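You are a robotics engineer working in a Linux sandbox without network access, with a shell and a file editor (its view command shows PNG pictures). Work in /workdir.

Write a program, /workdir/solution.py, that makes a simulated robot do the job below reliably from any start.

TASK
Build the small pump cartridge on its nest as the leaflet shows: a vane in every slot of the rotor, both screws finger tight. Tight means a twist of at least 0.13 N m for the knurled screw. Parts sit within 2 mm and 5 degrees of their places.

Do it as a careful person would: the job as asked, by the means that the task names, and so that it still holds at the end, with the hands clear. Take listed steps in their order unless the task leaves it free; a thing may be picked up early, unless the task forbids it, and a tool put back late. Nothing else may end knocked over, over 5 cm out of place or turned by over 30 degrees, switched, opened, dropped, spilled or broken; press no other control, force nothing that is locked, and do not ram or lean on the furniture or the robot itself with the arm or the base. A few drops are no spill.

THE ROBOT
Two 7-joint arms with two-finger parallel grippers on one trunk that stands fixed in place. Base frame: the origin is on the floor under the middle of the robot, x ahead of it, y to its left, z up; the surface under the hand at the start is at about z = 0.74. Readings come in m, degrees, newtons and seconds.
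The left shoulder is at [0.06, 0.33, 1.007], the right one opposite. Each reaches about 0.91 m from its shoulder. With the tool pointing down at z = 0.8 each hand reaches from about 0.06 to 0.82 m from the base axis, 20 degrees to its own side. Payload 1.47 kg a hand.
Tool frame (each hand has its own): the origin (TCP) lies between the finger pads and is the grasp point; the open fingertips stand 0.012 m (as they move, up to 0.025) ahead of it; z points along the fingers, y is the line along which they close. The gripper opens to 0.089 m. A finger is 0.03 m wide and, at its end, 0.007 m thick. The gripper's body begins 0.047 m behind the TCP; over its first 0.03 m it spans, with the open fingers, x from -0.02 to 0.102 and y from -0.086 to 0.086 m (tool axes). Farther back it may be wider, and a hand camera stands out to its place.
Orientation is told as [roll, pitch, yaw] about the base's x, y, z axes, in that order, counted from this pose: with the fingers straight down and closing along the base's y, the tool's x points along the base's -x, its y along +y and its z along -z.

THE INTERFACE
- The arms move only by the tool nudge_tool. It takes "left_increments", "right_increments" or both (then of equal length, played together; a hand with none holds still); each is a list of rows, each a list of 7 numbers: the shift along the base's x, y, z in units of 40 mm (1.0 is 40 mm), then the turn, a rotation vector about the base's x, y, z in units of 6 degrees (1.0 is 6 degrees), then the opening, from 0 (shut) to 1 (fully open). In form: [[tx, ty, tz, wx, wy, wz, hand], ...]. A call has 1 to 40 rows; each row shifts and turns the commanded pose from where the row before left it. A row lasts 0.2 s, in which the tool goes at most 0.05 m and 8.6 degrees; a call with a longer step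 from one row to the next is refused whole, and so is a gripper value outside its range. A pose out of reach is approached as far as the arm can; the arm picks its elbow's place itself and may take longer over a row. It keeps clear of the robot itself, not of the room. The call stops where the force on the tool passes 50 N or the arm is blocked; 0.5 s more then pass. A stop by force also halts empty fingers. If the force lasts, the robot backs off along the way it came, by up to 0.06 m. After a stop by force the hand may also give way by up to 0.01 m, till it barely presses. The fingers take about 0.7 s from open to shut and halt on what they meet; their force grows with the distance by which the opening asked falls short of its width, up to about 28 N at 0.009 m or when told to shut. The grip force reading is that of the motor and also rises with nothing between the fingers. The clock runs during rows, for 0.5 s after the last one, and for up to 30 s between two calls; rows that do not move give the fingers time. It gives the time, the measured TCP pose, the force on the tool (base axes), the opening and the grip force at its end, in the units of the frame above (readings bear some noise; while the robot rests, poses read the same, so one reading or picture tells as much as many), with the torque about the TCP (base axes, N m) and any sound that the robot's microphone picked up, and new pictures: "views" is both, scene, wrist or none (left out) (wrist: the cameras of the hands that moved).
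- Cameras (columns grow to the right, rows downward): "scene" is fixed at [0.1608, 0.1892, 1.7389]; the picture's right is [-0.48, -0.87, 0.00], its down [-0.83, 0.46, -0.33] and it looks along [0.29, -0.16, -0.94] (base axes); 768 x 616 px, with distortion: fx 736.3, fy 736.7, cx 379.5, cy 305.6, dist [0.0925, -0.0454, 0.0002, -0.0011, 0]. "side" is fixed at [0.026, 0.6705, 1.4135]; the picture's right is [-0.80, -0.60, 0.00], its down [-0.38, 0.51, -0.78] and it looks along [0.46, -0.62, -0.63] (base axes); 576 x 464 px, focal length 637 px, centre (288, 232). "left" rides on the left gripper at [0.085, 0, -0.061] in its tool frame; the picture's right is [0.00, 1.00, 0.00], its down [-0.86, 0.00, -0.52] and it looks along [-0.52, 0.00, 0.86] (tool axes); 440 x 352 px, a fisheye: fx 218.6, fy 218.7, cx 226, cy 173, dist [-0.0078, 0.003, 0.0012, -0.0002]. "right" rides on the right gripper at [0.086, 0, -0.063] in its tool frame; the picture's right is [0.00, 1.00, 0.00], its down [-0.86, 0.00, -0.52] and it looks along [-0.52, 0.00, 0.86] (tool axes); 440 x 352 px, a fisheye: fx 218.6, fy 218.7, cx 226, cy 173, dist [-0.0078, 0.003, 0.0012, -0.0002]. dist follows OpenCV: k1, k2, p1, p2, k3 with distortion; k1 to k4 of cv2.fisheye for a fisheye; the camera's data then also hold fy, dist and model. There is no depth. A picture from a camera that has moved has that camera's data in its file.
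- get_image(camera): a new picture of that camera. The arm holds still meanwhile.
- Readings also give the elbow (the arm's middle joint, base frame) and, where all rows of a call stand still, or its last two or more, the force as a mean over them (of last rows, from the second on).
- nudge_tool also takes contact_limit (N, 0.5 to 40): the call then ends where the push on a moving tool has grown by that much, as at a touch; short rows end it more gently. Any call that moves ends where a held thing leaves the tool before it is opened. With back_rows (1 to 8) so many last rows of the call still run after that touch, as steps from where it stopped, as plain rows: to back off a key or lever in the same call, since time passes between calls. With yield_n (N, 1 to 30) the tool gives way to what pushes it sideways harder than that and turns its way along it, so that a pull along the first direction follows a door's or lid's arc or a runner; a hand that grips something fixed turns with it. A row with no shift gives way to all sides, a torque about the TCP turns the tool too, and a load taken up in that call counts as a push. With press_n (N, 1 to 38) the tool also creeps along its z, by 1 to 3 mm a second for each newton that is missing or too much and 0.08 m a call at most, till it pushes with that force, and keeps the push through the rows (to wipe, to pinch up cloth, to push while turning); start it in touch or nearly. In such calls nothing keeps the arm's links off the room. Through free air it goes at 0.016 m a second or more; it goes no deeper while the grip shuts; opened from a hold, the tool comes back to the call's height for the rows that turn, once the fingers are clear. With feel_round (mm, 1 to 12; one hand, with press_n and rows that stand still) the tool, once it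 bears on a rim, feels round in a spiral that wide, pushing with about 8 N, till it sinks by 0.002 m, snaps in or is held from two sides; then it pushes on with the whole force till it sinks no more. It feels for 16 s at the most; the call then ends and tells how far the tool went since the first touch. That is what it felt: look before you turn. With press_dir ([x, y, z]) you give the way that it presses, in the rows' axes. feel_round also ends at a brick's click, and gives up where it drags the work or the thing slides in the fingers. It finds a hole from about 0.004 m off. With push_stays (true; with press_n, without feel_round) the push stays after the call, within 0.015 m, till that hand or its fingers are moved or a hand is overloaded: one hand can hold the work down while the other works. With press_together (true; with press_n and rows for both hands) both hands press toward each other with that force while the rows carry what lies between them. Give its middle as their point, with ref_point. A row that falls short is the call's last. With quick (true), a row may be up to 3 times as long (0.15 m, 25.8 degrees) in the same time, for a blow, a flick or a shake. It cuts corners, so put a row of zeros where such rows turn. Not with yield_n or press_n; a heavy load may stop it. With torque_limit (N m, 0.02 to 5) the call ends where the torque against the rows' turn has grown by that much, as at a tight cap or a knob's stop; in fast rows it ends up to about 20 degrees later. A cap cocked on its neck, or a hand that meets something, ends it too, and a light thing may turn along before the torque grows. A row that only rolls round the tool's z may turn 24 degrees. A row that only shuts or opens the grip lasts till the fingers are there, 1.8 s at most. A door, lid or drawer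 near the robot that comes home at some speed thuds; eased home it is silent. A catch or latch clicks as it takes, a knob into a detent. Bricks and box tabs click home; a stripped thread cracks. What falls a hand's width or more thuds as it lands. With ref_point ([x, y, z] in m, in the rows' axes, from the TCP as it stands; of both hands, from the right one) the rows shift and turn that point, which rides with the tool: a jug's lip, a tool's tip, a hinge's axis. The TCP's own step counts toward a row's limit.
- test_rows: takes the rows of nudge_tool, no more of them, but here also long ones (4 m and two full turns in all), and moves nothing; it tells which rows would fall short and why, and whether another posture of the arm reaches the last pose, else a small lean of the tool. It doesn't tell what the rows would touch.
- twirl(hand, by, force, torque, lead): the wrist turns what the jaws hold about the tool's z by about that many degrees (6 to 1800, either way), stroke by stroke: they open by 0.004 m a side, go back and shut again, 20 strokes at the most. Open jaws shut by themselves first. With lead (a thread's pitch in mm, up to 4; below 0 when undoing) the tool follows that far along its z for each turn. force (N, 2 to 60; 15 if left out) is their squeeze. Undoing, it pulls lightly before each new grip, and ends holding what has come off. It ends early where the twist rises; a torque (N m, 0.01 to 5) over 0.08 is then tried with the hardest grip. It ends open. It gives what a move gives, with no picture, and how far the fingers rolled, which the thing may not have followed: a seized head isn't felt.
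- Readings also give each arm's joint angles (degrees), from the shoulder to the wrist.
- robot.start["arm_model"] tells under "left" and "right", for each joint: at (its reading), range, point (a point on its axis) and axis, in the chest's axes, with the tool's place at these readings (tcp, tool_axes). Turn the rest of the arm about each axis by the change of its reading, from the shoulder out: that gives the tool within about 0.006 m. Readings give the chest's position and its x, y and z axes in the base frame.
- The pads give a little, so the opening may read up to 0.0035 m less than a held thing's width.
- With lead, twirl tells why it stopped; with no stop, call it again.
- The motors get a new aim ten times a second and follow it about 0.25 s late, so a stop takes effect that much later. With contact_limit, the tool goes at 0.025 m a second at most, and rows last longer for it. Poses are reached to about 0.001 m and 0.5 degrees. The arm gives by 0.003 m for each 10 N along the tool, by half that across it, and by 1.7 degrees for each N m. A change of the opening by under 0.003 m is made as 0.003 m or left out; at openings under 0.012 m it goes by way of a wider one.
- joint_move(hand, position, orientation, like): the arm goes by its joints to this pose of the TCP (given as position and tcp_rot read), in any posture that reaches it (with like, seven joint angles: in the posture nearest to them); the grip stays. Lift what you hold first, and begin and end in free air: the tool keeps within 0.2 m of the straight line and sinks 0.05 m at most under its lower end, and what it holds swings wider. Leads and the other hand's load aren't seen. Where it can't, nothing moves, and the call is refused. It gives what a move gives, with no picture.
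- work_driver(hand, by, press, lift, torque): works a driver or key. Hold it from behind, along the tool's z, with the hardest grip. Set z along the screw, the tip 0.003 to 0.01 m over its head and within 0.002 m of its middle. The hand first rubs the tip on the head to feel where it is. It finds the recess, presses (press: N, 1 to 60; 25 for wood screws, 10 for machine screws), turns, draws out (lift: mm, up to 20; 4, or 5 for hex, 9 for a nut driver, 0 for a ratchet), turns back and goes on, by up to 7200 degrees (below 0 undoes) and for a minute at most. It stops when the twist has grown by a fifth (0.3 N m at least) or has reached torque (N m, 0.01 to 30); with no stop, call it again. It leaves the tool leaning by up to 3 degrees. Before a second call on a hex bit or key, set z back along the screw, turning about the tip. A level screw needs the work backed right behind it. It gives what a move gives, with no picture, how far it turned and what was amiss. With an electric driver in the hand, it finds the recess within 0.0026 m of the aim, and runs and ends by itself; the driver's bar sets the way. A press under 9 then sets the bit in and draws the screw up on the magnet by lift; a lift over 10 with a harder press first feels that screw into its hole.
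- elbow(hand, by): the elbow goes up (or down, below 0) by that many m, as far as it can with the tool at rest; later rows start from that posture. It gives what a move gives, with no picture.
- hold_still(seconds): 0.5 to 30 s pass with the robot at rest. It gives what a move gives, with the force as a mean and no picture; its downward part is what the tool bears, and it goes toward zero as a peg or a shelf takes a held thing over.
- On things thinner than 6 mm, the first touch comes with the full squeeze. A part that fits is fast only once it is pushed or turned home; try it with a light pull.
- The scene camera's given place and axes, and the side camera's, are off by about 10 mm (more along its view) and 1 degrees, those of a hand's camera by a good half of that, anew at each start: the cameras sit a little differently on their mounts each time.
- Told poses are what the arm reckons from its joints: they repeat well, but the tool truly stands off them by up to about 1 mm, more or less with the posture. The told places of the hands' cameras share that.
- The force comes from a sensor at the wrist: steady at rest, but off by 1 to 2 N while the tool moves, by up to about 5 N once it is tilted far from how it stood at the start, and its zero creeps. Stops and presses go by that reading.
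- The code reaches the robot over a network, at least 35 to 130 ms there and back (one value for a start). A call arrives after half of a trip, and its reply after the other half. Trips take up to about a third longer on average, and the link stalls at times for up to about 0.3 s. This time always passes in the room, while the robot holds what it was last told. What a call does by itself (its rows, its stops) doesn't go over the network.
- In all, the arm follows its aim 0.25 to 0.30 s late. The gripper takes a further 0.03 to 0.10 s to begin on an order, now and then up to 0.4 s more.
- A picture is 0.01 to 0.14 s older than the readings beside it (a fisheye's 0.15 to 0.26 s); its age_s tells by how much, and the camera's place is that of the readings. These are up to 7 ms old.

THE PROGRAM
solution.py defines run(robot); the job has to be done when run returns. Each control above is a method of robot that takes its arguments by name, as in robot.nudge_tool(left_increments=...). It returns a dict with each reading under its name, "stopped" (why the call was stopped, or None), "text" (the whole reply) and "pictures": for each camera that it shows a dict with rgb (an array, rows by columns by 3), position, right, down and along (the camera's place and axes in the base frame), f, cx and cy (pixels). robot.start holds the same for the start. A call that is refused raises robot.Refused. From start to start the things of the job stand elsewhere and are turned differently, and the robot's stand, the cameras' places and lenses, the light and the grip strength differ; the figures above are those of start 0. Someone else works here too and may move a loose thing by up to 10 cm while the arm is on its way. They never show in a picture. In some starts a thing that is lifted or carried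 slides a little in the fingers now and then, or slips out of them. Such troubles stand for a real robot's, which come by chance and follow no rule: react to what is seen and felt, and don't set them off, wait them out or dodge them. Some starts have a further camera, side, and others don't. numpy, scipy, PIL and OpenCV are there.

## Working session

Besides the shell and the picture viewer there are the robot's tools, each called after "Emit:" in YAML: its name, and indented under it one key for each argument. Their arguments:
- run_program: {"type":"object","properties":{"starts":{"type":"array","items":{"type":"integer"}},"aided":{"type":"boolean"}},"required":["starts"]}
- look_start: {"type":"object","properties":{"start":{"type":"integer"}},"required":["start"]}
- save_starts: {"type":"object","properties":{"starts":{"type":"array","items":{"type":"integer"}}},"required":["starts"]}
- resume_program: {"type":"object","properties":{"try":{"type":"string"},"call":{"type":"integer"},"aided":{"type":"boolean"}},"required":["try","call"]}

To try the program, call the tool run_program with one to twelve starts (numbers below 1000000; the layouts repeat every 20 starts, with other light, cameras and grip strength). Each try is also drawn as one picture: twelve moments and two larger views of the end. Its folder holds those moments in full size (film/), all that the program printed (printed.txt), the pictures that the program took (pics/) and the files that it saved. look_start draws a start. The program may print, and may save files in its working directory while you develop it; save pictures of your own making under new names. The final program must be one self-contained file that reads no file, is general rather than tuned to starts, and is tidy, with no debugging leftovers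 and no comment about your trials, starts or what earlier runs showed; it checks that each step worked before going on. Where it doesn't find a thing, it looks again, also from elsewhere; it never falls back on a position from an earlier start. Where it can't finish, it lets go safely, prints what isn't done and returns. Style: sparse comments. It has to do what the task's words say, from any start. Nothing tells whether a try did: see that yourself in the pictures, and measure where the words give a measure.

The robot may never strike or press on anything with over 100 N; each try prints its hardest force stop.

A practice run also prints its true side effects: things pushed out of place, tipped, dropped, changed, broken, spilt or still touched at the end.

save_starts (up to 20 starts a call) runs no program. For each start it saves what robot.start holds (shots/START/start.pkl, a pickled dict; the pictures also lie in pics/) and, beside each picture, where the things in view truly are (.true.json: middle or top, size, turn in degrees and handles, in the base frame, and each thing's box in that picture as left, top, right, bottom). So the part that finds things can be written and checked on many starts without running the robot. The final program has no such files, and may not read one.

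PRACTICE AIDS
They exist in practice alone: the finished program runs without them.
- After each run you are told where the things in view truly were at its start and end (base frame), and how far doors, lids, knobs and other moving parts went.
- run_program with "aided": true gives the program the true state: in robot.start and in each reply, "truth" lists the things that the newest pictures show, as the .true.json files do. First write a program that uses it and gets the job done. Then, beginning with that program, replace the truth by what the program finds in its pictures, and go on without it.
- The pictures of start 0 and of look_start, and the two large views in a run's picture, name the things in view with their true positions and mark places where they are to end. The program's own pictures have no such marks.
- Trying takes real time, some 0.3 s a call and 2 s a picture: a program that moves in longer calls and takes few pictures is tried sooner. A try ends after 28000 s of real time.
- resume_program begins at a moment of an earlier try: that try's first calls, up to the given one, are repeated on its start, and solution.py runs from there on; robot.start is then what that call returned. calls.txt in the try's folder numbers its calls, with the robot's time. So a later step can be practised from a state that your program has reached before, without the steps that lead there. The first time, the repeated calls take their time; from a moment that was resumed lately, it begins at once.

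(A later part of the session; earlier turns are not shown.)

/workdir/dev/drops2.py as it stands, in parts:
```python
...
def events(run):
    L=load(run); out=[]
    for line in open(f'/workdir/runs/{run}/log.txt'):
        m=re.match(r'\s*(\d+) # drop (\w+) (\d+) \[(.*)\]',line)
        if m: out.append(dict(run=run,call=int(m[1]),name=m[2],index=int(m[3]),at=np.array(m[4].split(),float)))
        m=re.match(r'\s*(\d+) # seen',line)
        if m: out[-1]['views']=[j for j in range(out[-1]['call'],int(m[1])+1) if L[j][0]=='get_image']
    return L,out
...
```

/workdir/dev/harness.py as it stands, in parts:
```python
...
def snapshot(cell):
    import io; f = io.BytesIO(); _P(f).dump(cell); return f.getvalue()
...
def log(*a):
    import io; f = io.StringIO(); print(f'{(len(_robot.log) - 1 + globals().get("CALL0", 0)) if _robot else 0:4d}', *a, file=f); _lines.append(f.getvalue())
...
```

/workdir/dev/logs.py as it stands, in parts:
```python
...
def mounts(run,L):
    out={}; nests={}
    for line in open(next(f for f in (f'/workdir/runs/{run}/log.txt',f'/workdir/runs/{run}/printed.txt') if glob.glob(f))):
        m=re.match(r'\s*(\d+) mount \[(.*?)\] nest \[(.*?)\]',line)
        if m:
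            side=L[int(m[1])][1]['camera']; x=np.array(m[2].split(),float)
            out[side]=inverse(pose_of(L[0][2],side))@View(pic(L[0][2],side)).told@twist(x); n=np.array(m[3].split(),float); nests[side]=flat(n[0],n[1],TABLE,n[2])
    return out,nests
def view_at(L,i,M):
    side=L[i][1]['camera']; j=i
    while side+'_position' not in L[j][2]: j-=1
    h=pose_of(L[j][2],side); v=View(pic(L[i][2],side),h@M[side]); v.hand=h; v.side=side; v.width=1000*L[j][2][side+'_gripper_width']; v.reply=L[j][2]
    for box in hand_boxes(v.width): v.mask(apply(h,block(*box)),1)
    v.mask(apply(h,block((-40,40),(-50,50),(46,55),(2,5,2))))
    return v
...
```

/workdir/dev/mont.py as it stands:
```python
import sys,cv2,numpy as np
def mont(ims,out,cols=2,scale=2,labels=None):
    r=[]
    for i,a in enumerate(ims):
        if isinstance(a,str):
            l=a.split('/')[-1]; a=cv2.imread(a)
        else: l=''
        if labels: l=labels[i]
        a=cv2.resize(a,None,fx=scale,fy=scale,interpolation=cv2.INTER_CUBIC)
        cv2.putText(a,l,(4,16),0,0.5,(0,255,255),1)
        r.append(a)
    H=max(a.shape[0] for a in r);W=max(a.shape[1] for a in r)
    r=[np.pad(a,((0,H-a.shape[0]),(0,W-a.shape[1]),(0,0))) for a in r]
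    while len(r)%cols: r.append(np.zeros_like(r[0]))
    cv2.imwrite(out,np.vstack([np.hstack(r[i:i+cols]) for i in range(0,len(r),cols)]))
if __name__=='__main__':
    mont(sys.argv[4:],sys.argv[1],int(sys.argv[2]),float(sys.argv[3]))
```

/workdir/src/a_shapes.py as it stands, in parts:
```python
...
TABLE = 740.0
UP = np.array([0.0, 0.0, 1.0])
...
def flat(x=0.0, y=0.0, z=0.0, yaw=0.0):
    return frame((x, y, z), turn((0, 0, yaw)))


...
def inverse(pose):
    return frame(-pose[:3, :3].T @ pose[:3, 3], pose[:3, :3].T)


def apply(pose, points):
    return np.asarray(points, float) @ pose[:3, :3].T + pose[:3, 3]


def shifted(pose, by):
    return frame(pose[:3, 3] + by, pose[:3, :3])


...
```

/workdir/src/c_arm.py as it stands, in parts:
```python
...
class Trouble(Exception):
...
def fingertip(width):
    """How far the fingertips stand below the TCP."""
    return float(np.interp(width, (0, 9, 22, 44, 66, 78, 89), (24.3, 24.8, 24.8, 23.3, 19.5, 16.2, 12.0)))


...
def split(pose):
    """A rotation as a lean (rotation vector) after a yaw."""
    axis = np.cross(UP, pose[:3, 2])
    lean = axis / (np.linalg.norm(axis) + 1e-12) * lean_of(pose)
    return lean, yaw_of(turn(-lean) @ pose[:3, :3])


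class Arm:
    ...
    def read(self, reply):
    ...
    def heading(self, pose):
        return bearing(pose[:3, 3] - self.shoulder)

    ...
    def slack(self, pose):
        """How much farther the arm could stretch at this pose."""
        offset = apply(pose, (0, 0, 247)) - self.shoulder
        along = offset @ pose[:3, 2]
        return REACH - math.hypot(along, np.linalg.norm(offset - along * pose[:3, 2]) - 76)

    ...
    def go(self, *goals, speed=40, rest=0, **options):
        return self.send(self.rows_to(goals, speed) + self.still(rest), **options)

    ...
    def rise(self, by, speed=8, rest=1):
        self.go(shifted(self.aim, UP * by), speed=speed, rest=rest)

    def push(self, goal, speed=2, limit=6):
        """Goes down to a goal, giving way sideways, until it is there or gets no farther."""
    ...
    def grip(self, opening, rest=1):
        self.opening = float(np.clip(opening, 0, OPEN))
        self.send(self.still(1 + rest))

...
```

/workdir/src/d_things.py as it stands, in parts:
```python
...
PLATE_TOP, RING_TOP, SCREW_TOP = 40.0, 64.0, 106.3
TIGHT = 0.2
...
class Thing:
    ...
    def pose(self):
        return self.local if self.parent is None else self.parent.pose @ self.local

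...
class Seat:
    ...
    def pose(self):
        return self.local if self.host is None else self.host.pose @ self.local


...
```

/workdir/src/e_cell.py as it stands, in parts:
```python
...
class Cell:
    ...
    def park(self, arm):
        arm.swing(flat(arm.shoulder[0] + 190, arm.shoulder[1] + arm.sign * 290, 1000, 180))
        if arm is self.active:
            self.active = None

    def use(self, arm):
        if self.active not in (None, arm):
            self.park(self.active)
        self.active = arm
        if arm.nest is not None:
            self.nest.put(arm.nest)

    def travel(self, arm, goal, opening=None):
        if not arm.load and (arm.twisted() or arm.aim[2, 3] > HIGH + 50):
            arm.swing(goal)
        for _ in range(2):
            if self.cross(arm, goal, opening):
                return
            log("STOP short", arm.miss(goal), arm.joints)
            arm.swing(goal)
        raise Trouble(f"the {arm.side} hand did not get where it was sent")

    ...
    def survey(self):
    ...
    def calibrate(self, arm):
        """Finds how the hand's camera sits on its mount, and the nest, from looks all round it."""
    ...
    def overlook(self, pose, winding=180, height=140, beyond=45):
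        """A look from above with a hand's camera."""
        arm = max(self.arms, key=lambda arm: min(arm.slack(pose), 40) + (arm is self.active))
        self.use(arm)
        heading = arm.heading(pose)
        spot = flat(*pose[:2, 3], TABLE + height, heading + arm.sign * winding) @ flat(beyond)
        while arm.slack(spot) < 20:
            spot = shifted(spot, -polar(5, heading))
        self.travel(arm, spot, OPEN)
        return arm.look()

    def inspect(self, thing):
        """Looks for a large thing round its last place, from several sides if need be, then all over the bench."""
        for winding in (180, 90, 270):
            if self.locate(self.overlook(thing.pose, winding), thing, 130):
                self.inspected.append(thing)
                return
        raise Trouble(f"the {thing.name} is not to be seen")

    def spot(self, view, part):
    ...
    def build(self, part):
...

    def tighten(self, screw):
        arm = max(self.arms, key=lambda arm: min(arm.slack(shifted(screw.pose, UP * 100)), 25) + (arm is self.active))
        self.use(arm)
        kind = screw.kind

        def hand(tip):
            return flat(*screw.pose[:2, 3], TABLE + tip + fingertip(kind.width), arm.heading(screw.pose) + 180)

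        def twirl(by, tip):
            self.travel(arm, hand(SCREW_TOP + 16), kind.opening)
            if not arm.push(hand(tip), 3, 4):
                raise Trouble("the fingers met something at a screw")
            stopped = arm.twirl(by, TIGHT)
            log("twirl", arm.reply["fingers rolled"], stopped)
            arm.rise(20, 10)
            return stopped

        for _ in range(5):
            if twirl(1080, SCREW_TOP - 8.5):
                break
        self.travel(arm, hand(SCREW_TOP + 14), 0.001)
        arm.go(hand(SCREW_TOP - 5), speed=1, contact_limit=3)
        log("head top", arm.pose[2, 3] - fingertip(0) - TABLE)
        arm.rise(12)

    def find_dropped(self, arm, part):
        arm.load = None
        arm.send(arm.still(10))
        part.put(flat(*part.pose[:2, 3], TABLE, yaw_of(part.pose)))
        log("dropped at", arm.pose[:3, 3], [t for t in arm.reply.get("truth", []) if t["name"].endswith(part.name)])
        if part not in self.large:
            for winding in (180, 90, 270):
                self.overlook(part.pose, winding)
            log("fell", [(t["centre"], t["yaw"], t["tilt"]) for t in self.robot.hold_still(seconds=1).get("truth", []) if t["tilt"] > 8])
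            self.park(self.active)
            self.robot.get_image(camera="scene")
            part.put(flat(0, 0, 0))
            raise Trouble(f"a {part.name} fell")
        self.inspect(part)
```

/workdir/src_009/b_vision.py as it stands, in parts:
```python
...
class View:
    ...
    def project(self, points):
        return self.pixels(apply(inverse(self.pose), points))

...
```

```bash
cd /workdir; cat dev/build.sh dev/harness.py dev/logs.py dev/drops2.py dev/x4.py dev/x6.py dev/sheet.py dev/drops.py; ls runs | wc -l; nproc; free -g
```

```text
#!/bin/bash
# usage: build.sh testfile [run call]   (dev build with logging; with run and call, embeds that state for resume_program)
cd /workdir; cat src/[a-y]_*.py $1 dev/harness.py > solution.py
if [ -n "$2" ]; then python3 - "$2" "$3" >> solution.py <<'P'
import sys,pickle,zlib,base64
s=pickle.load(open(f'/workdir/runs/{sys.argv[1]}/states.pkl','rb')); c=int(sys.argv[2])
print('CALL0 =',c); print('STATE =',base64.b64encode(zlib.compress(s[c])))
P
fi
python3 -c "import ast;ast.parse(open('/workdir/solution.py').read())"


# ==== dev harness
import pickle as _pk, traceback as _tb, time as _tm, base64 as _b64, zlib as _zl
class _Log:
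    def __init__(s, r):
        s._r = r; s.start = r.start; s.Refused = r.Refused; s.log = [('start', {}, s._pack(r.start))]; s.last = r.start; s.states = {}
    def _pack(s, rep):
        out = dict(rep)
        out['pictures'] = {c: {**p, 'rgb': cv2.imencode('.png', np.asarray(p['rgb']))[1].tobytes()} for c, p in (rep.get('pictures') or {}).items()}
        return out
    def __getattr__(s, name):
        f = getattr(s._r, name)
        def call(**kw):
            rep = f(**kw)
            s.last = rep
            s.log.append((name, kw, s._pack(rep)))
            if rep.get('stopped') and 'as was asked' not in rep['stopped'] and 'sank' not in rep['stopped']: log('   STOP', rep['stopped'])
            return rep
        return call
def told_truth(r, pose):
    ts = [t for t in (r.last.get('truth') or []) if np.hypot(*(1000 * np.array(t['centre'][:2]) - pose[:2, 3])) < 8]
    return [(t['name'].split()[-1], t['centre'], t['yaw'], t['tilt']) for t in ts]
class _P(_pk.Pickler):
    def persistent_id(s, o):
        if isinstance(o, _Log): return 'robot'
        if isinstance(o, Kind): return 'kind:' + o.name
        if isinstance(o, type) and o.__name__ in ('Cell', 'Arm', 'Thing', 'Seat'): return 'class:' + o.__name__
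        if isinstance(o, dict) and 'text' in o: return 'reply'
    def reducer_override(s, o):
        if type(o).__name__ in ('Cell', 'Arm', 'Thing', 'Seat'): return object.__new__, (type(o),), o.__dict__
        return NotImplemented
def snapshot(cell):
    import io; f = io.BytesIO(); _P(f).dump(cell); return f.getvalue()
def restore(robot, blob):
    import io
    class U(_pk.Unpickler):
        def persistent_load(s, i):
            return robot if i == 'robot' else robot.start if i == 'reply' else KINDS[i[5:]] if i.startswith('kind:') else globals()[i[6:]]
    return U(io.BytesIO(blob)).load()
def resumed(robot):
    return restore(robot, _zl.decompress(_b64.b64decode(STATE)))
_lines = []; _robot = None
def log(*a):
    import io; f = io.StringIO(); print(f'{(len(_robot.log) - 1 + globals().get("CALL0", 0)) if _robot else 0:4d}', *a, file=f); _lines.append(f.getvalue())
def _checkpoint(name):
    f = getattr(Cell, name)
    def g(self, *a, **k):
        _robot.states[len(_robot.log) - 1 + globals().get("CALL0", 0)] = snapshot(self); log('#', name, *[getattr(x, 'name', '') for x in a], 't', _robot.last.get('time'))
        return f(self, *a, **k)
    setattr(Cell, name, g)
for _n in ('fit_part', 'find_dropped', 'tighten'):
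    if hasattr(Cell, _n): _checkpoint(_n)
_run = run
def run(robot):
    global _robot
    r = _robot = _Log(robot); t0 = _tm.time(); np.set_printoptions(suppress=True, linewidth=200, precision=2)
    try: _run(r)
    except Exception: log(_tb.format_exc()); print(_tb.format_exc()[-600:])
    finally:
        _pk.dump(r.log, open('log.pkl', 'wb')); _pk.dump(r.states, open('states.pkl', 'wb')); open('log.txt', 'w').write(''.join(_lines))
        print(''.join(l[:110].rstrip() + '\n' for l in _lines if 'TROUBLE' in l or 'STOP' in l and 'twist' not in l)[-700:], 'real', round(_tm.time() - t0), 'cpu', round(_tm.process_time()))
from lib import *
np.set_printoptions(suppress=True, linewidth=200, precision=2)
def load(run):
    L=pickle.load(open(f'/workdir/runs/{run}/log.pkl','rb'))
    return L
def pic(rep,c):
    p=dict(rep['pictures'][c]); p['rgb']=cv2.imdecode(np.frombuffer(p['rgb'],np.uint8),1); return p
def pose_of(rep,side):
    return frame(1000*np.array(rep[side+'_position']),Rotation.from_euler('xyz',rep[side+'_tcp_rot'],degrees=True).as_matrix())
import re
def mounts(run,L):
    out={}; nests={}
    for line in open(next(f for f in (f'/workdir/runs/{run}/log.txt',f'/workdir/runs/{run}/printed.txt') if glob.glob(f))):
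        m=re.match(r'\s*(\d+) mount \[(.*?)\] nest \[(.*?)\]',line)
        if m:
            side=L[int(m[1])][1]['camera']; x=np.array(m[2].split(),float)
            out[side]=inverse(pose_of(L[0][2],side))@View(pic(L[0][2],side)).told@twist(x); n=np.array(m[3].split(),float); nests[side]=flat(n[0],n[1],TABLE,n[2])
    return out,nests
def view_at(L,i,M):
    side=L[i][1]['camera']; j=i
    while side+'_position' not in L[j][2]: j-=1
    h=pose_of(L[j][2],side); v=View(pic(L[i][2],side),h@M[side]); v.hand=h; v.side=side; v.width=1000*L[j][2][side+'_gripper_width']; v.reply=L[j][2]
    for box in hand_boxes(v.width): v.mask(apply(h,block(*box)),1)
    v.mask(apply(h,block((-40,40),(-50,50),(46,55),(2,5,2))))
    return v
def draw(v,shape,pose,scale=3,colour=(0,255,0),im=None):
    if im is None: im=cv2.resize(np.clip(v.rgb[...,::-1],0,255).astype(np.uint8),None,fx=scale,fy=scale,interpolation=cv2.INTER_CUBIC)
    e=shape.seen_from(apply(inverse(pose),v.pose[:3,3])); p=v.project(apply(pose,e[:,:3])); p=p[v.shows(p)]
    for q in (p+0.5)*scale-0.5: cv2.circle(im,(int(round(q[0])),int(round(q[1]))),1,colour,-1)
    return im
from logs import *
import re
def events(run):
    L=load(run); out=[]
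    for line in open(f'/workdir/runs/{run}/log.txt'):
        m=re.match(r'\s*(\d+) # drop (\w+) (\d+) \[(.*)\]',line)
        if m: out.append(dict(run=run,call=int(m[1]),name=m[2],index=int(m[3]),at=np.array(m[4].split(),float)))
        m=re.match(r'\s*(\d+) # seen',line)
        if m: out[-1]['views']=[j for j in range(out[-1]['call'],int(m[1])+1) if L[j][0]=='get_image']
    return L,out
if __name__=='__main__':
    ims=[];lab=[]
    for run in sys.argv[3:]:
        L,ev=events(run)
        for e in ev:
            if e['name'] in sys.argv[2].split(','):
                j=e['views'][1]; ims.append(np.ascontiguousarray(pic(L[j][2],L[j][1]['camera'])['rgb'][:260,30:410,::-1])); lab.append(f"{run} {j} {e['name']}")
    mont(ims,sys.argv[1],5,1.0,lab)

def run(robot):
    c = Cell(robot)
    for a in c.arms: c.park(a)
    c.survey()
    for a in c.arms[::-1]: c.calibrate(a)
    for p in [c.plate, *c.dowels, c.ring, c.rotor, *c.vanes, c.cover, *c.screws]:
        try: c.build(p)
        except Trouble as e:
            log('TROUBLE gave up', e)
            if 'fell' not in str(e): raise
    for p in c.screws:
        if p in c.fitted and len(c.fitted) == 18 and globals().get('TIGHTEN'): c.tighten(p)
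    c.park(c.active)
    _robot.states[len(_robot.log) - 1] = snapshot(c); log('# end')

def run(robot):
    c = Cell(robot)
    rng = np.random.default_rng(int(abs(robot.start['left_position'][0]) * 1e5 + abs(robot.start['right_position'][1]) * 1e4))
    for a in c.arms: c.park(a)
    c.survey()
    for a in c.arms[::-1]: c.calibrate(a)
    def drop(part, lo=0.2, hi=1.0):
        try:
            arm, seat = c.pick(part)
            goal = shifted(seat.pose, UP * (seat.entry + 14)) @ inverse(part.local)
            send = arm.send
            def cut(rows, **k):
                arm.send = send; n = int(rng.uniform(lo, hi) * (len(rows) - 3))
                arm.opening = min(arm.width + 8, OPEN); arm.load = None
                send([list(r) for r in rows[:n]] + [[*r[:6], arm.opening / OPEN] for r in rows[n:n + 3]]); return 'cut'
            arm.send = cut
            c.cross(arm, goal, None)
            del arm.send
        except Slipped: arm = c.active; arm.__dict__.pop('send', None); arm.load = None
        except Trouble as e:
            log('TROUBLE', e); return
        arm.send(arm.still(10))
        part.put(flat(*part.pose[:2, 3], TABLE, yaw_of(part.pose))); at = part.pose
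        _robot.states[len(_robot.log) - 1] = snapshot(c); log('# drop', part.name, c.things.index(part), at[:2, 3])
        ws = (45, 135, 225, 315)
        for w in ws if arm.winding(arm.pose) < 180 else ws[::-1]:
            c.overlook(at, w, 125, 10)
        log('# seen')
        part.put(flat(0, 0, 0))
    mode = rng.integers(3); log('mode', mode)
    def build(p):
        try: c.build(p)
        except Trouble as e: log('TROUBLE gave up', e)
    build(c.plate); cover = c.cover.pose
    if mode == 0:
        for p in c.dowels: drop(p)
        c.cover.put(flat(*c.nest.pose[:2, 3], TABLE + RING_TOP, 90), c.nest)
        for p in c.screws: drop(p)
        c.cover.put(cover); drop(c.ring, 0.4, 0.9); drop(c.cover, 0.4, 0.9)
    else:
        for p in [*c.dowels, c.ring, c.rotor]: build(p)
        for k in rng.permutation(10)[:9]:
            drop(c.vanes[k], *((0.2, 1) if mode == 1 else (0.55, 1)))
        c.cover.put(shifted(c.ring.pose, UP * 24), c.nest)
        for p in c.screws: drop(p)
    c.park(c.active); robot.get_image(camera='scene')
from logs import *
# usage: sheet.py run out cols scale [crop x0 y0 x1 y1] calls...
run,out,cols,scale=sys.argv[1:5]; rest=sys.argv[5:]; box=None
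if rest and rest[0]=='crop': box=list(map(int,rest[1:5])); rest=rest[5:]
L=load(run); calls=[]
for a in rest:
    if '-' in a: lo,hi=map(int,a.split('-')); calls+=[i for i in range(lo,min(hi+1,len(L)))]
    else: calls.append(int(a))
ims=[];lab=[]
for i in calls:
    for c in L[i][2]['pictures']:
        a=np.ascontiguousarray(pic(L[i][2],c)['rgb'][...,::-1])
        if box and c in('left','right'): a=a[box[1]:box[3],box[0]:box[2]]
        elif c=='scene': a=cv2.resize(a,(440,352),interpolation=cv2.INTER_AREA)
        ims.append(a);lab.append(f'{i} {c}')
mont(ims,out,int(cols),float(scale),lab)
from logs import *
import re
ims=[];lab=[]
for run in sys.argv[2:]:
    L=load(run)
    for line in open(f'../runs/{run}/log.txt'):
        m=re.match(r'\s*(\d+) # find_dropped +(\w+)',line)
        if m and m[2]=='vane':
            i=int(m[1]); k=0
            for j in range(i,min(i+9,len(L))):
                for c in L[j][2]['pictures']:
                    if c!='scene' and k<3: ims.append(np.ascontiguousarray(pic(L[j][2],c)['rgb'][...,::-1])); lab.append(f'{run} {j}'); k+=1
            while k<3: ims.append(np.zeros((352,440,3),np.uint8)); lab.append(''); k+=1
mont(ims,sys.argv[1],3,1.5,lab)
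44
2
               total        used        free      shared  buff/cache   available
Mem:               3           0           2           0           0           3
Swap:              0           0           0
```

View /workdir/start0/pics/000_scene.png

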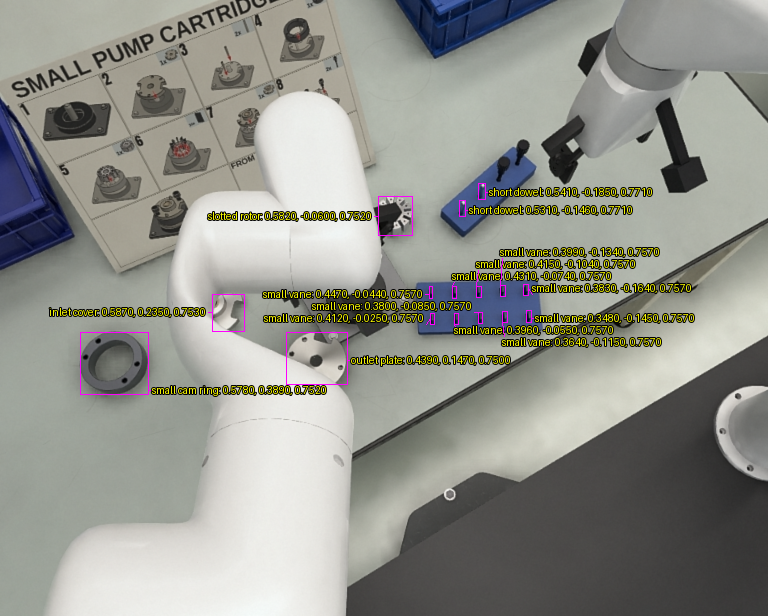

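```bash
cd /workdir/dev; cat lib.py; cat > tab.py <<'E'
from drops2 import *
import collections
for s in range(16,26):
    run=f'014_start{s}'; L,ev=events(run); M,N=mounts(run,L); nest=list(N.values())[0]
    seen=[]
    for e in ev:
        if e['name']!='vane' or 'views' not in e: continue
        T={}
        for j in e['views']:
            for t in L[j][2].get('truth',[]):
                if 'vane' in t['name']: T[tuple(np.round(t['centre'],3))]=t
        new=[t for k,t in T.items() if all(np.linalg.norm(np.array(k)-q)>0.003 for q in seen) and not (t['tilt']<5 and abs(t['centre'][2]-0.757)<0.0015)]
        seen+=[np.array(t['centre']) for t in new]
        print(s,e['call'],[(np.round(1000*np.array(t['centre'])[2]-740).item(),t['tilt'],'d',round(np.hypot(*(1000*np.array(t['centre'][:2])-e['at']))),'n',apply(inverse(nest),1000*np.array(t['centre']))[:2].round().tolist()) for t in new])
print(T[k] if 0 else list(T.values())[0])
E
python3 tab.py
```

```text
import glob,pickle,json,time,sys
log=lambda *a: None
exec(compile(''.join(open(f).read() for f in sorted(glob.glob('/workdir/src/[a-y]_*.py'))),'src','exec'))
from mont import mont
def truth(i):
    th={}
    for f in sorted(glob.glob(f'/workdir/shots/{i}/pics/*.true.json')):
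        for t in json.load(open(f))['things']: th[(t['name'],tuple(t['centre']))]=t
    out={}
    for t in th.values(): out.setdefault(t['name'].split()[-1],[]).append(np.r_[np.array(t['centre'])*1000,t['yaw']])
    return out
17 162 [(2.0, 90, 'd', 84, 'n', [-100.0, 8.0])]
17 178 [(4.0, 87, 'd', 74, 'n', [-88.0, 11.0])]
17 194 [(69.0, 94, 'd', 17, 'n', [-6.0, 2.0])]
17 210 [(66.0, 90, 'd', 6, 'n', [-22.0, -7.0])]
17 226 [(15.0, 90, 'd', 44, 'n', [-154.0, 57.0])]
17 242 [(2.0, 90, 'd', 51, 'n', [-114.0, 47.0])]
17 258 [(12.0, 0, 'd', 60, 'n', [-91.0, 49.0])]
17 274 [(15.0, 90, 'd', 31, 'n', [-177.0, 78.0])]
17 290 [(12.0, 0, 'd', 66, 'n', [-110.0, 28.0])]
18 173 [(69.0, 90, 'd', 38, 'n', [-11.0, -12.0])]
18 189 [(18.0, 90, 'd', 40, 'n', [-171.0, 77.0])]
18 208 [(2.0, 90, 'd', 51, 'n', [3.0, 61.0])]
18 224 [(2.0, 90, 'd', 61, 'n', [-306.0, 44.0])]
18 240 [(2.0, 90, 'd', 102, 'n', [-66.0, 88.0])]
18 256 [(5.0, 90, 'd', 136, 'n', [-45.0, 133.0])]
18 272 [(5.0, 90, 'd', 68, 'n', [-253.0, 39.0])]
18 289 [(15.0, 90, 'd', 50, 'n', [-235.0, 111.0])]
18 306 [(4.0, 92, 'd', 67, 'n', [-61.0, 76.0])]
19 174 [(2.0, 90, 'd', 67, 'n', [-82.0, 4.0])]
19 190 [(2.0, 90, 'd', 64, 'n', [-98.0, -38.0])]
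19 206 [(15.0, 90, 'd', 63, 'n', [-156.0, 24.0])]
19 224 [(2.0, 90, 'd', 49, 'n', [-123.0, -34.0])]
19 240 [(2.0, 90, 'd', 101, 'n', [-115.0, 13.0])]
19 256 [(10.0, 90, 'd', 38, 'n', [-56.0, -14.0])]
19 272 []
19 288 [(66.0, 85, 'd', 27, 'n', [4.0, 4.0])]
19 304 [(5.0, 90, 'd', 113, 'n', [-131.0, -5.0])]
21 177 [(66.0, 90, 'd', 29, 'n', [-11.0, 18.0])]
21 195 [(13.0, 109, 'd', 35, 'n', [-50.0, 30.0])]
21 212 [(2.0, 90, 'd', 49, 'n', [-58.0, 57.0])]
21 228 [(12.0, 0, 'd', 61, 'n', [-76.0, 40.0])]
21 245 [(13.0, 108, 'd', 13, 'n', [-47.0, 33.0]), (7.0, 67, 'd', 19, 'n', [-78.0, 41.0]), (6.0, 112, 'd', 23, 'n', [-81.0, 27.0])]
21 263 [(5.0, 90, 'd', 73, 'n', [-279.0, 22.0])]
21 279 [(12.0, 0, 'd', 63, 'n', [-127.0, 52.0])]
21 295 [(76.0, 0, 'd', 8, 'n', [11.0, 16.0]), (17.0, 7, 'd', 228, 'n', [-185.0, 116.0])]
21 312 [(15.0, 90, 'd', 77, 'n', [-156.0, 81.0])]
22 152 [(20.0, 0, 'd', 48, 'n', [-59.0, 9.0])]
22 168 [(2.0, 90, 'd', 55, 'n', [-73.0, 79.0])]
22 184 [(20.0, 11, 'd', 41, 'n', [-46.0, 15.0])]
22 200 [(12.0, 0, 'd', 59, 'n', [-97.0, 41.0])]
22 216 [(2.0, 90, 'd', 114, 'n', [-139.0, 2.0])]
22 232 [(2.0, 90, 'd', 100, 'n', [-108.0, 51.0]), (4.0, 80, 'd', 80, 'n', [-96.0, 34.0])]
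22 248 [(10.0, 90, 'd', 44, 'n', [-59.0, -2.0]), (12.0, 90, 'd', 54, 'n', [-62.0, 16.0])]
22 264 [(66.0, 90, 'd', 23, 'n', [-5.0, 7.0])]
22 280 [(13.0, 90, 'd', 42, 'n', [-57.0, -3.0])]
23 159 [(2.0, 90, 'd', 46, 'n', [-28.0, 69.0])]
23 175 [(12.0, 0, 'd', 62, 'n', [-85.0, 56.0])]
23 191 [(12.0, 0, 'd', 57, 'n', [-140.0, 61.0])]
23 207 [(2.0, 90, 'd', 79, 'n', [-96.0, 31.0])]
23 223 [(10.0, 90, 'd', 50, 'n', [-57.0, 16.0])]
23 239 [(2.0, 90, 'd', 149, 'n', [-164.0, 9.0])]
23 255 [(5.0, 90, 'd', 42, 'n', [-68.0, 69.0])]
23 271 [(6.0, 67, 'd', 67, 'n', [-80.0, 10.0])]
23 287 [(12.0, 0, 'd', 69, 'n', [-105.0, 46.0])]
24 163 [(12.0, 0, 'd', 57, 'n', [-103.0, 19.0])]
24 179 [(2.0, 90, 'd', 64, 'n', [-77.0, 10.0])]
24 195 [(52.0, 0, 'd', 1, 'n', [-17.0, -13.0])]
24 211 [(66.0, 90, 'd', 9, 'n', [-22.0, -20.0])]
24 227 [(12.0, 0, 'd', 63, 'n', [-92.0, -12.0])]
24 242 [(15.0, 90, 'd', 10, 'n', [-154.0, 12.0])]
24 258 [(2.0, 90, 'd', 31, 'n', [-94.0, -25.0]), (2.0, 90, 'd', 58, 'n', [-132.0, -7.0])]
24 274 [(69.0, 87, 'd', 24, 'n', [3.0, 2.0])]
24 290 [(2.0, 90, 'd', 107, 'n', [-118.0, -50.0])]
25 192 [(66.0, 90, 'd', 34, 'n', [-17.0, 10.0])]
25 208 [(66.0, 90, 'd', 22, 'n', [-4.0, 22.0])]
25 224 [(68.0, 89, 'd', 9, 'n', [11.0, 20.0])]
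25 240 [(68.0, 87, 'd', 11, 'n', [10.0, 23.0]), (66.0, 90, 'd', 11, 'n', [27.0, 11.0])]
25 256 [(10.0, 90, 'd', 55, 'n', [-45.0, 38.0])]
25 272 [(66.0, 90, 'd', 15, 'n', [31.0, 9.0]), (70.0, 90, 'd', 11, 'n', [27.0, 17.0])]
25 288 [(15.0, 90, 'd', 48, 'n', [-86.0, 47.0])]
25 304 [(-728.0, 0, 'd', 243, 'n', [-70.0, -202.0])]
25 319 []
{'name': 'small vane', 'centre': [0.853, -0.021, 0.012], 'size': [0.011, 0.004, 0.024], 'yaw': -11.0, 'tilt': 0, 'foot_top_z': [0.0, 0.024]}
```

```bash
cd /workdir/dev; cat > cases.py <<'E'
from drops2 import *
def cases(starts=range(16,26), names=('vane',)):
    for s in starts:
        run=f'014_start{s}'; L,ev=events(run); M,N=mounts(run,L); seen=[]
        for e in ev:
            if 'views' not in e: continue
            T={}
            for j in e['views']:
                for t in L[j][2].get('truth',[]):
                    if e['name'] in t['name']: T[tuple(np.round(t['centre'],3))]=t
            home={'vane':.757,'dowel':.771,'screw':.780}.get(e['name'],0)
            loose=[t for t in T.values() if not (t['tilt']<9 and abs(t['centre'][2]-home)<0.0015)]
            new=[t for t in loose if all(np.linalg.norm(np.array(t['centre'])-q)>0.003 for q in seen)]
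            seen+=[np.array(t['centre']) for t in new]
            if e['name'] in names: yield dict(e,start=s,L=L,M=M,N=N,new=new,loose=loose,all=list(T.values()))
if __name__=='__main__':
    want=[tuple(map(int,a.split(':'))) for a in sys.argv[2:]]; ims=[];lab=[]
    for e in cases(sorted({w[0] for w in want}),('vane','dowel','screw')):
        if (e['start'],e['call']) in want:
            for j in e['views']:
                v=view_at(e['L'],j,e['M']); p=v.project(1000*np.array(e['new'][0]['centre']))
                ims.append(np.clip(cv2.getRectSubPix(v.rgb,(64,64),tuple(map(float,p)))[...,::-1]*1.3,0,255).astype(np.uint8)); lab.append(f"{e['start']}:{e['call']}")
    mont(ims,sys.argv[1],8,3,lab)
E
cat mont.py; python3 cases.py ../v/c1.png 17:162 17:226 17:258 17:210 19:256 21:195 22:152 22:184 23:223 25:256 24:211 18:256
```

```text
import sys,cv2,numpy as np
def mont(ims,out,cols=2,scale=2,labels=None):
    r=[]
    for i,a in enumerate(ims):
        if isinstance(a,str):
            l=a.split('/')[-1]; a=cv2.imread(a)
        else: l=''
        if labels: l=labels[i]
        a=cv2.resize(a,None,fx=scale,fy=scale,interpolation=cv2.INTER_CUBIC)
        cv2.putText(a,l,(4,16),0,0.5,(0,255,255),1)
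        r.append(a)
    H=max(a.shape[0] for a in r);W=max(a.shape[1] for a in r)
    r=[np.pad(a,((0,H-a.shape[0]),(0,W-a.shape[1]),(0,0))) for a in r]
    while len(r)%cols: r.append(np.zeros_like(r[0]))
    cv2.imwrite(out,np.vstack([np.hstack(r[i:i+cols]) for i in range(0,len(r),cols)]))
if __name__=='__main__':
    mont(sys.argv[4:],sys.argv[1],int(sys.argv[2]),float(sys.argv[3]))
```

View /workdir/v/c1.png

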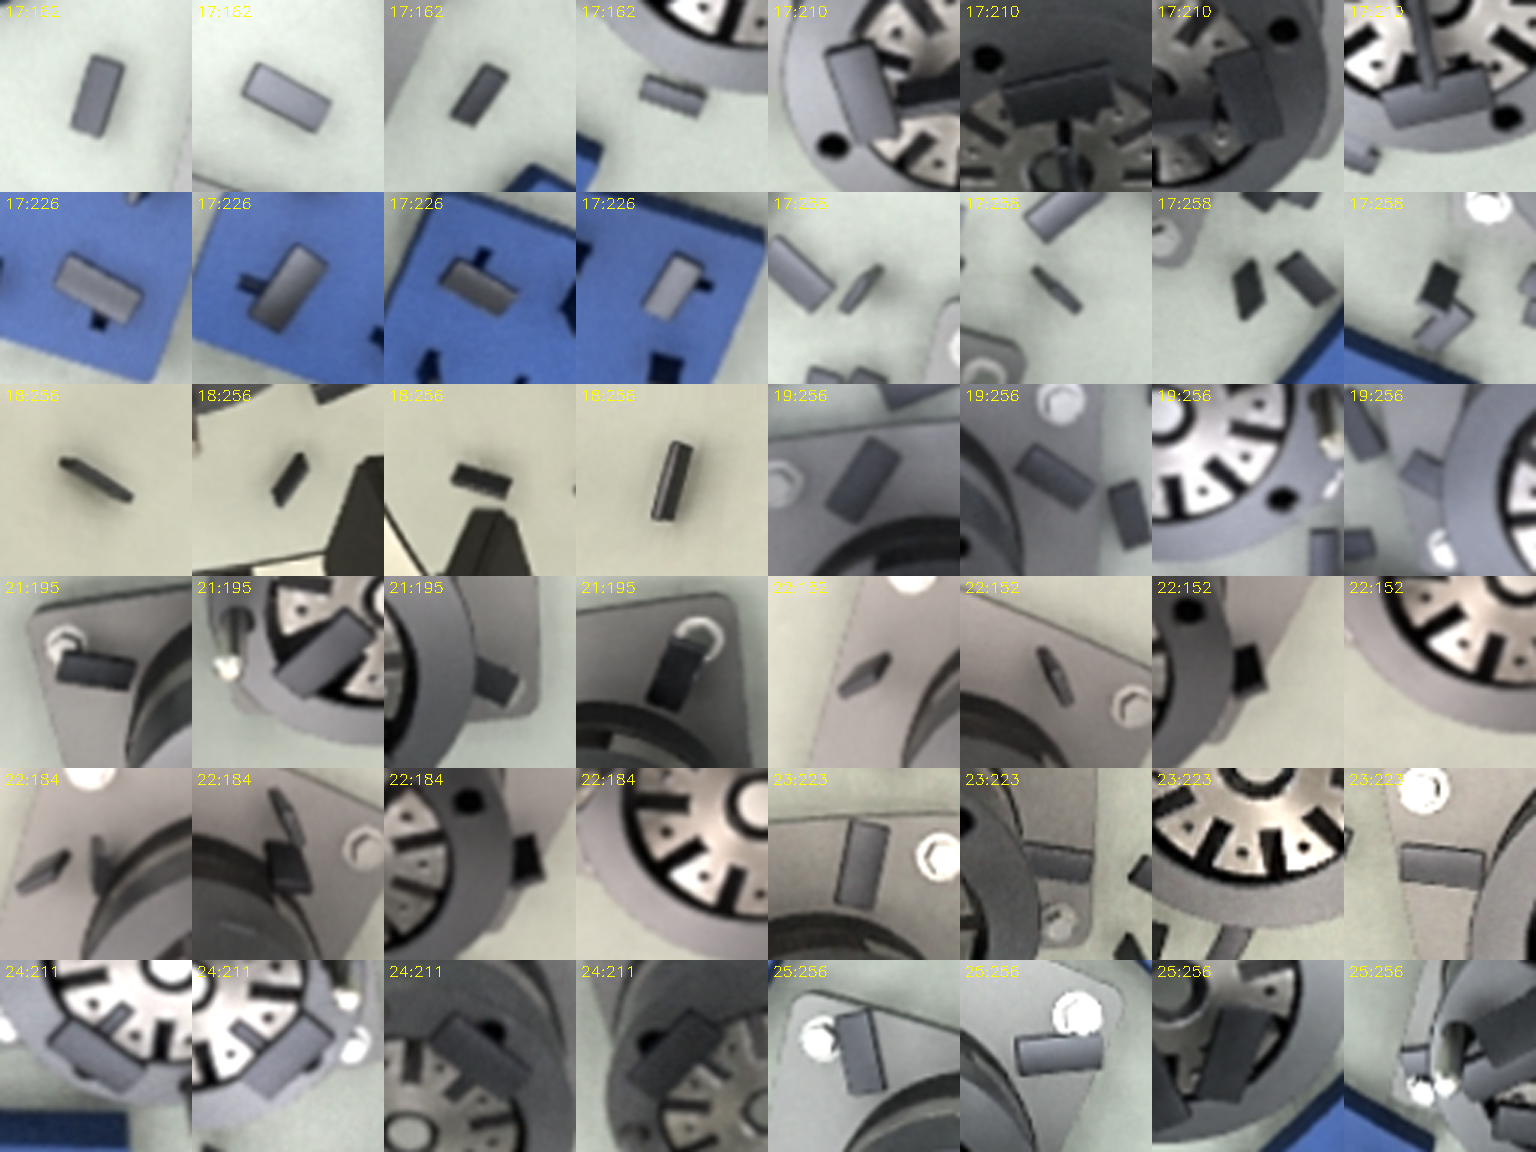

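```bash
cd /workdir; cp -r src src_014; python3 - <<'E'
s=open('src/e_cell.py').read()
a=s.index("    def tighten(self, screw):"); b=s.index("    def find_dropped")
s=s[:a]+'''    def tighten(self, screw):
        """Runs a screw down until it is tight; the height of its head tells that it has gone all the way."""
        arm = self.nearest(shifted(screw.pose, UP * 100), 25)

        def hand(tip):
            return flat(*screw.pose[:2, 3], TABLE + tip + fingertip(0), arm.heading(screw.pose) + 180)

        def twirl(by):
            self.travel(arm, hand(SCREW_TOP + 16), screw.kind.opening)
            if not arm.push(hand(SCREW_TOP - 8.5), 3, 4):
                raise Trouble("the fingers met something at a screw")
            stopped = arm.twirl(by, TIGHT)
            log("twirl", arm.reply["fingers rolled"], stopped)
            arm.grip(screw.kind.opening)
            arm.rise(22, 10)
            return stopped or ""

        for _ in range(3):
            tight = any("torque asked" in twirl(1080) for _ in range(4))
            self.travel(arm, hand(SCREW_TOP + 14), 0.001)
            arm.go(hand(SCREW_TOP - 5), speed=1, contact_limit=3)
            head = arm.pose[2, 3] - fingertip(0) - TABLE
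            log("head top", head)
            arm.rise(12)
            if tight and abs(head - SCREW_TOP) < 1.5:
                return
            if tight:
                twirl(-540)
        raise Trouble("a screw does not get tight")

'''+s[b:]
s=s.replace('''    def travel(self, arm, goal, opening=None):''','''    def nearest(self, pose, enough=40):
        """Takes the arm that reaches a pose the better; if both do it well enough, the one at work."""
        self.use(max(self.arms, key=lambda arm: min(arm.slack(pose), enough) + (arm is self.active)))
        return self.active

    def travel(self, arm, goal, opening=None):''')
s=s.replace('''        arm = max(self.arms, key=lambda arm: min(arm.slack(pose), 40) + (arm is self.active))
        self.use(arm)
''','''        arm = self.nearest(pose)
''')
s=s.replace('''            for winding in (180, 90, 270):
                self.overlook(part.pose, winding)
            log("fell", [(t["centre"], t["yaw"], t["tilt"]) for t in self.robot.hold_still(seconds=1).get("truth", []) if t["tilt"] > 8])
            self.park(self.active)
            self.robot.get_image(camera="scene")
''','''            log('# drop', part.name, self.things.index(part), part.pose[:2, 3])
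            for winding in (45, 135, 225, 315):
                self.overlook(part.pose, winding, 125, 10)
            log('# seen')
''')
open('src/e_cell.py','w').write(s)
E
cat > dev/x7.py <<'E'

def run(robot):
    c = Cell(robot)
    for a in c.arms: c.park(a)
    c.survey()
    for a in c.arms[::-1]: c.calibrate(a)
    for p in [c.plate, *c.dowels, c.ring, c.rotor, *c.vanes, c.cover, *c.screws]:
        try: c.build(p)
        except Trouble as e:
            log('TROUBLE gave up', e)
            if 'fell' not in str(e): raise
    if len(c.fitted) == 18:
        for p in c.screws + c.screws[:1]: c.tighten(p)
    c.park(c.active)
    _robot.states[len(_robot.log) - 1] = snapshot(c); log('# end')
E
dev/build.sh dev/x7.py
```

```text
(no output)
```

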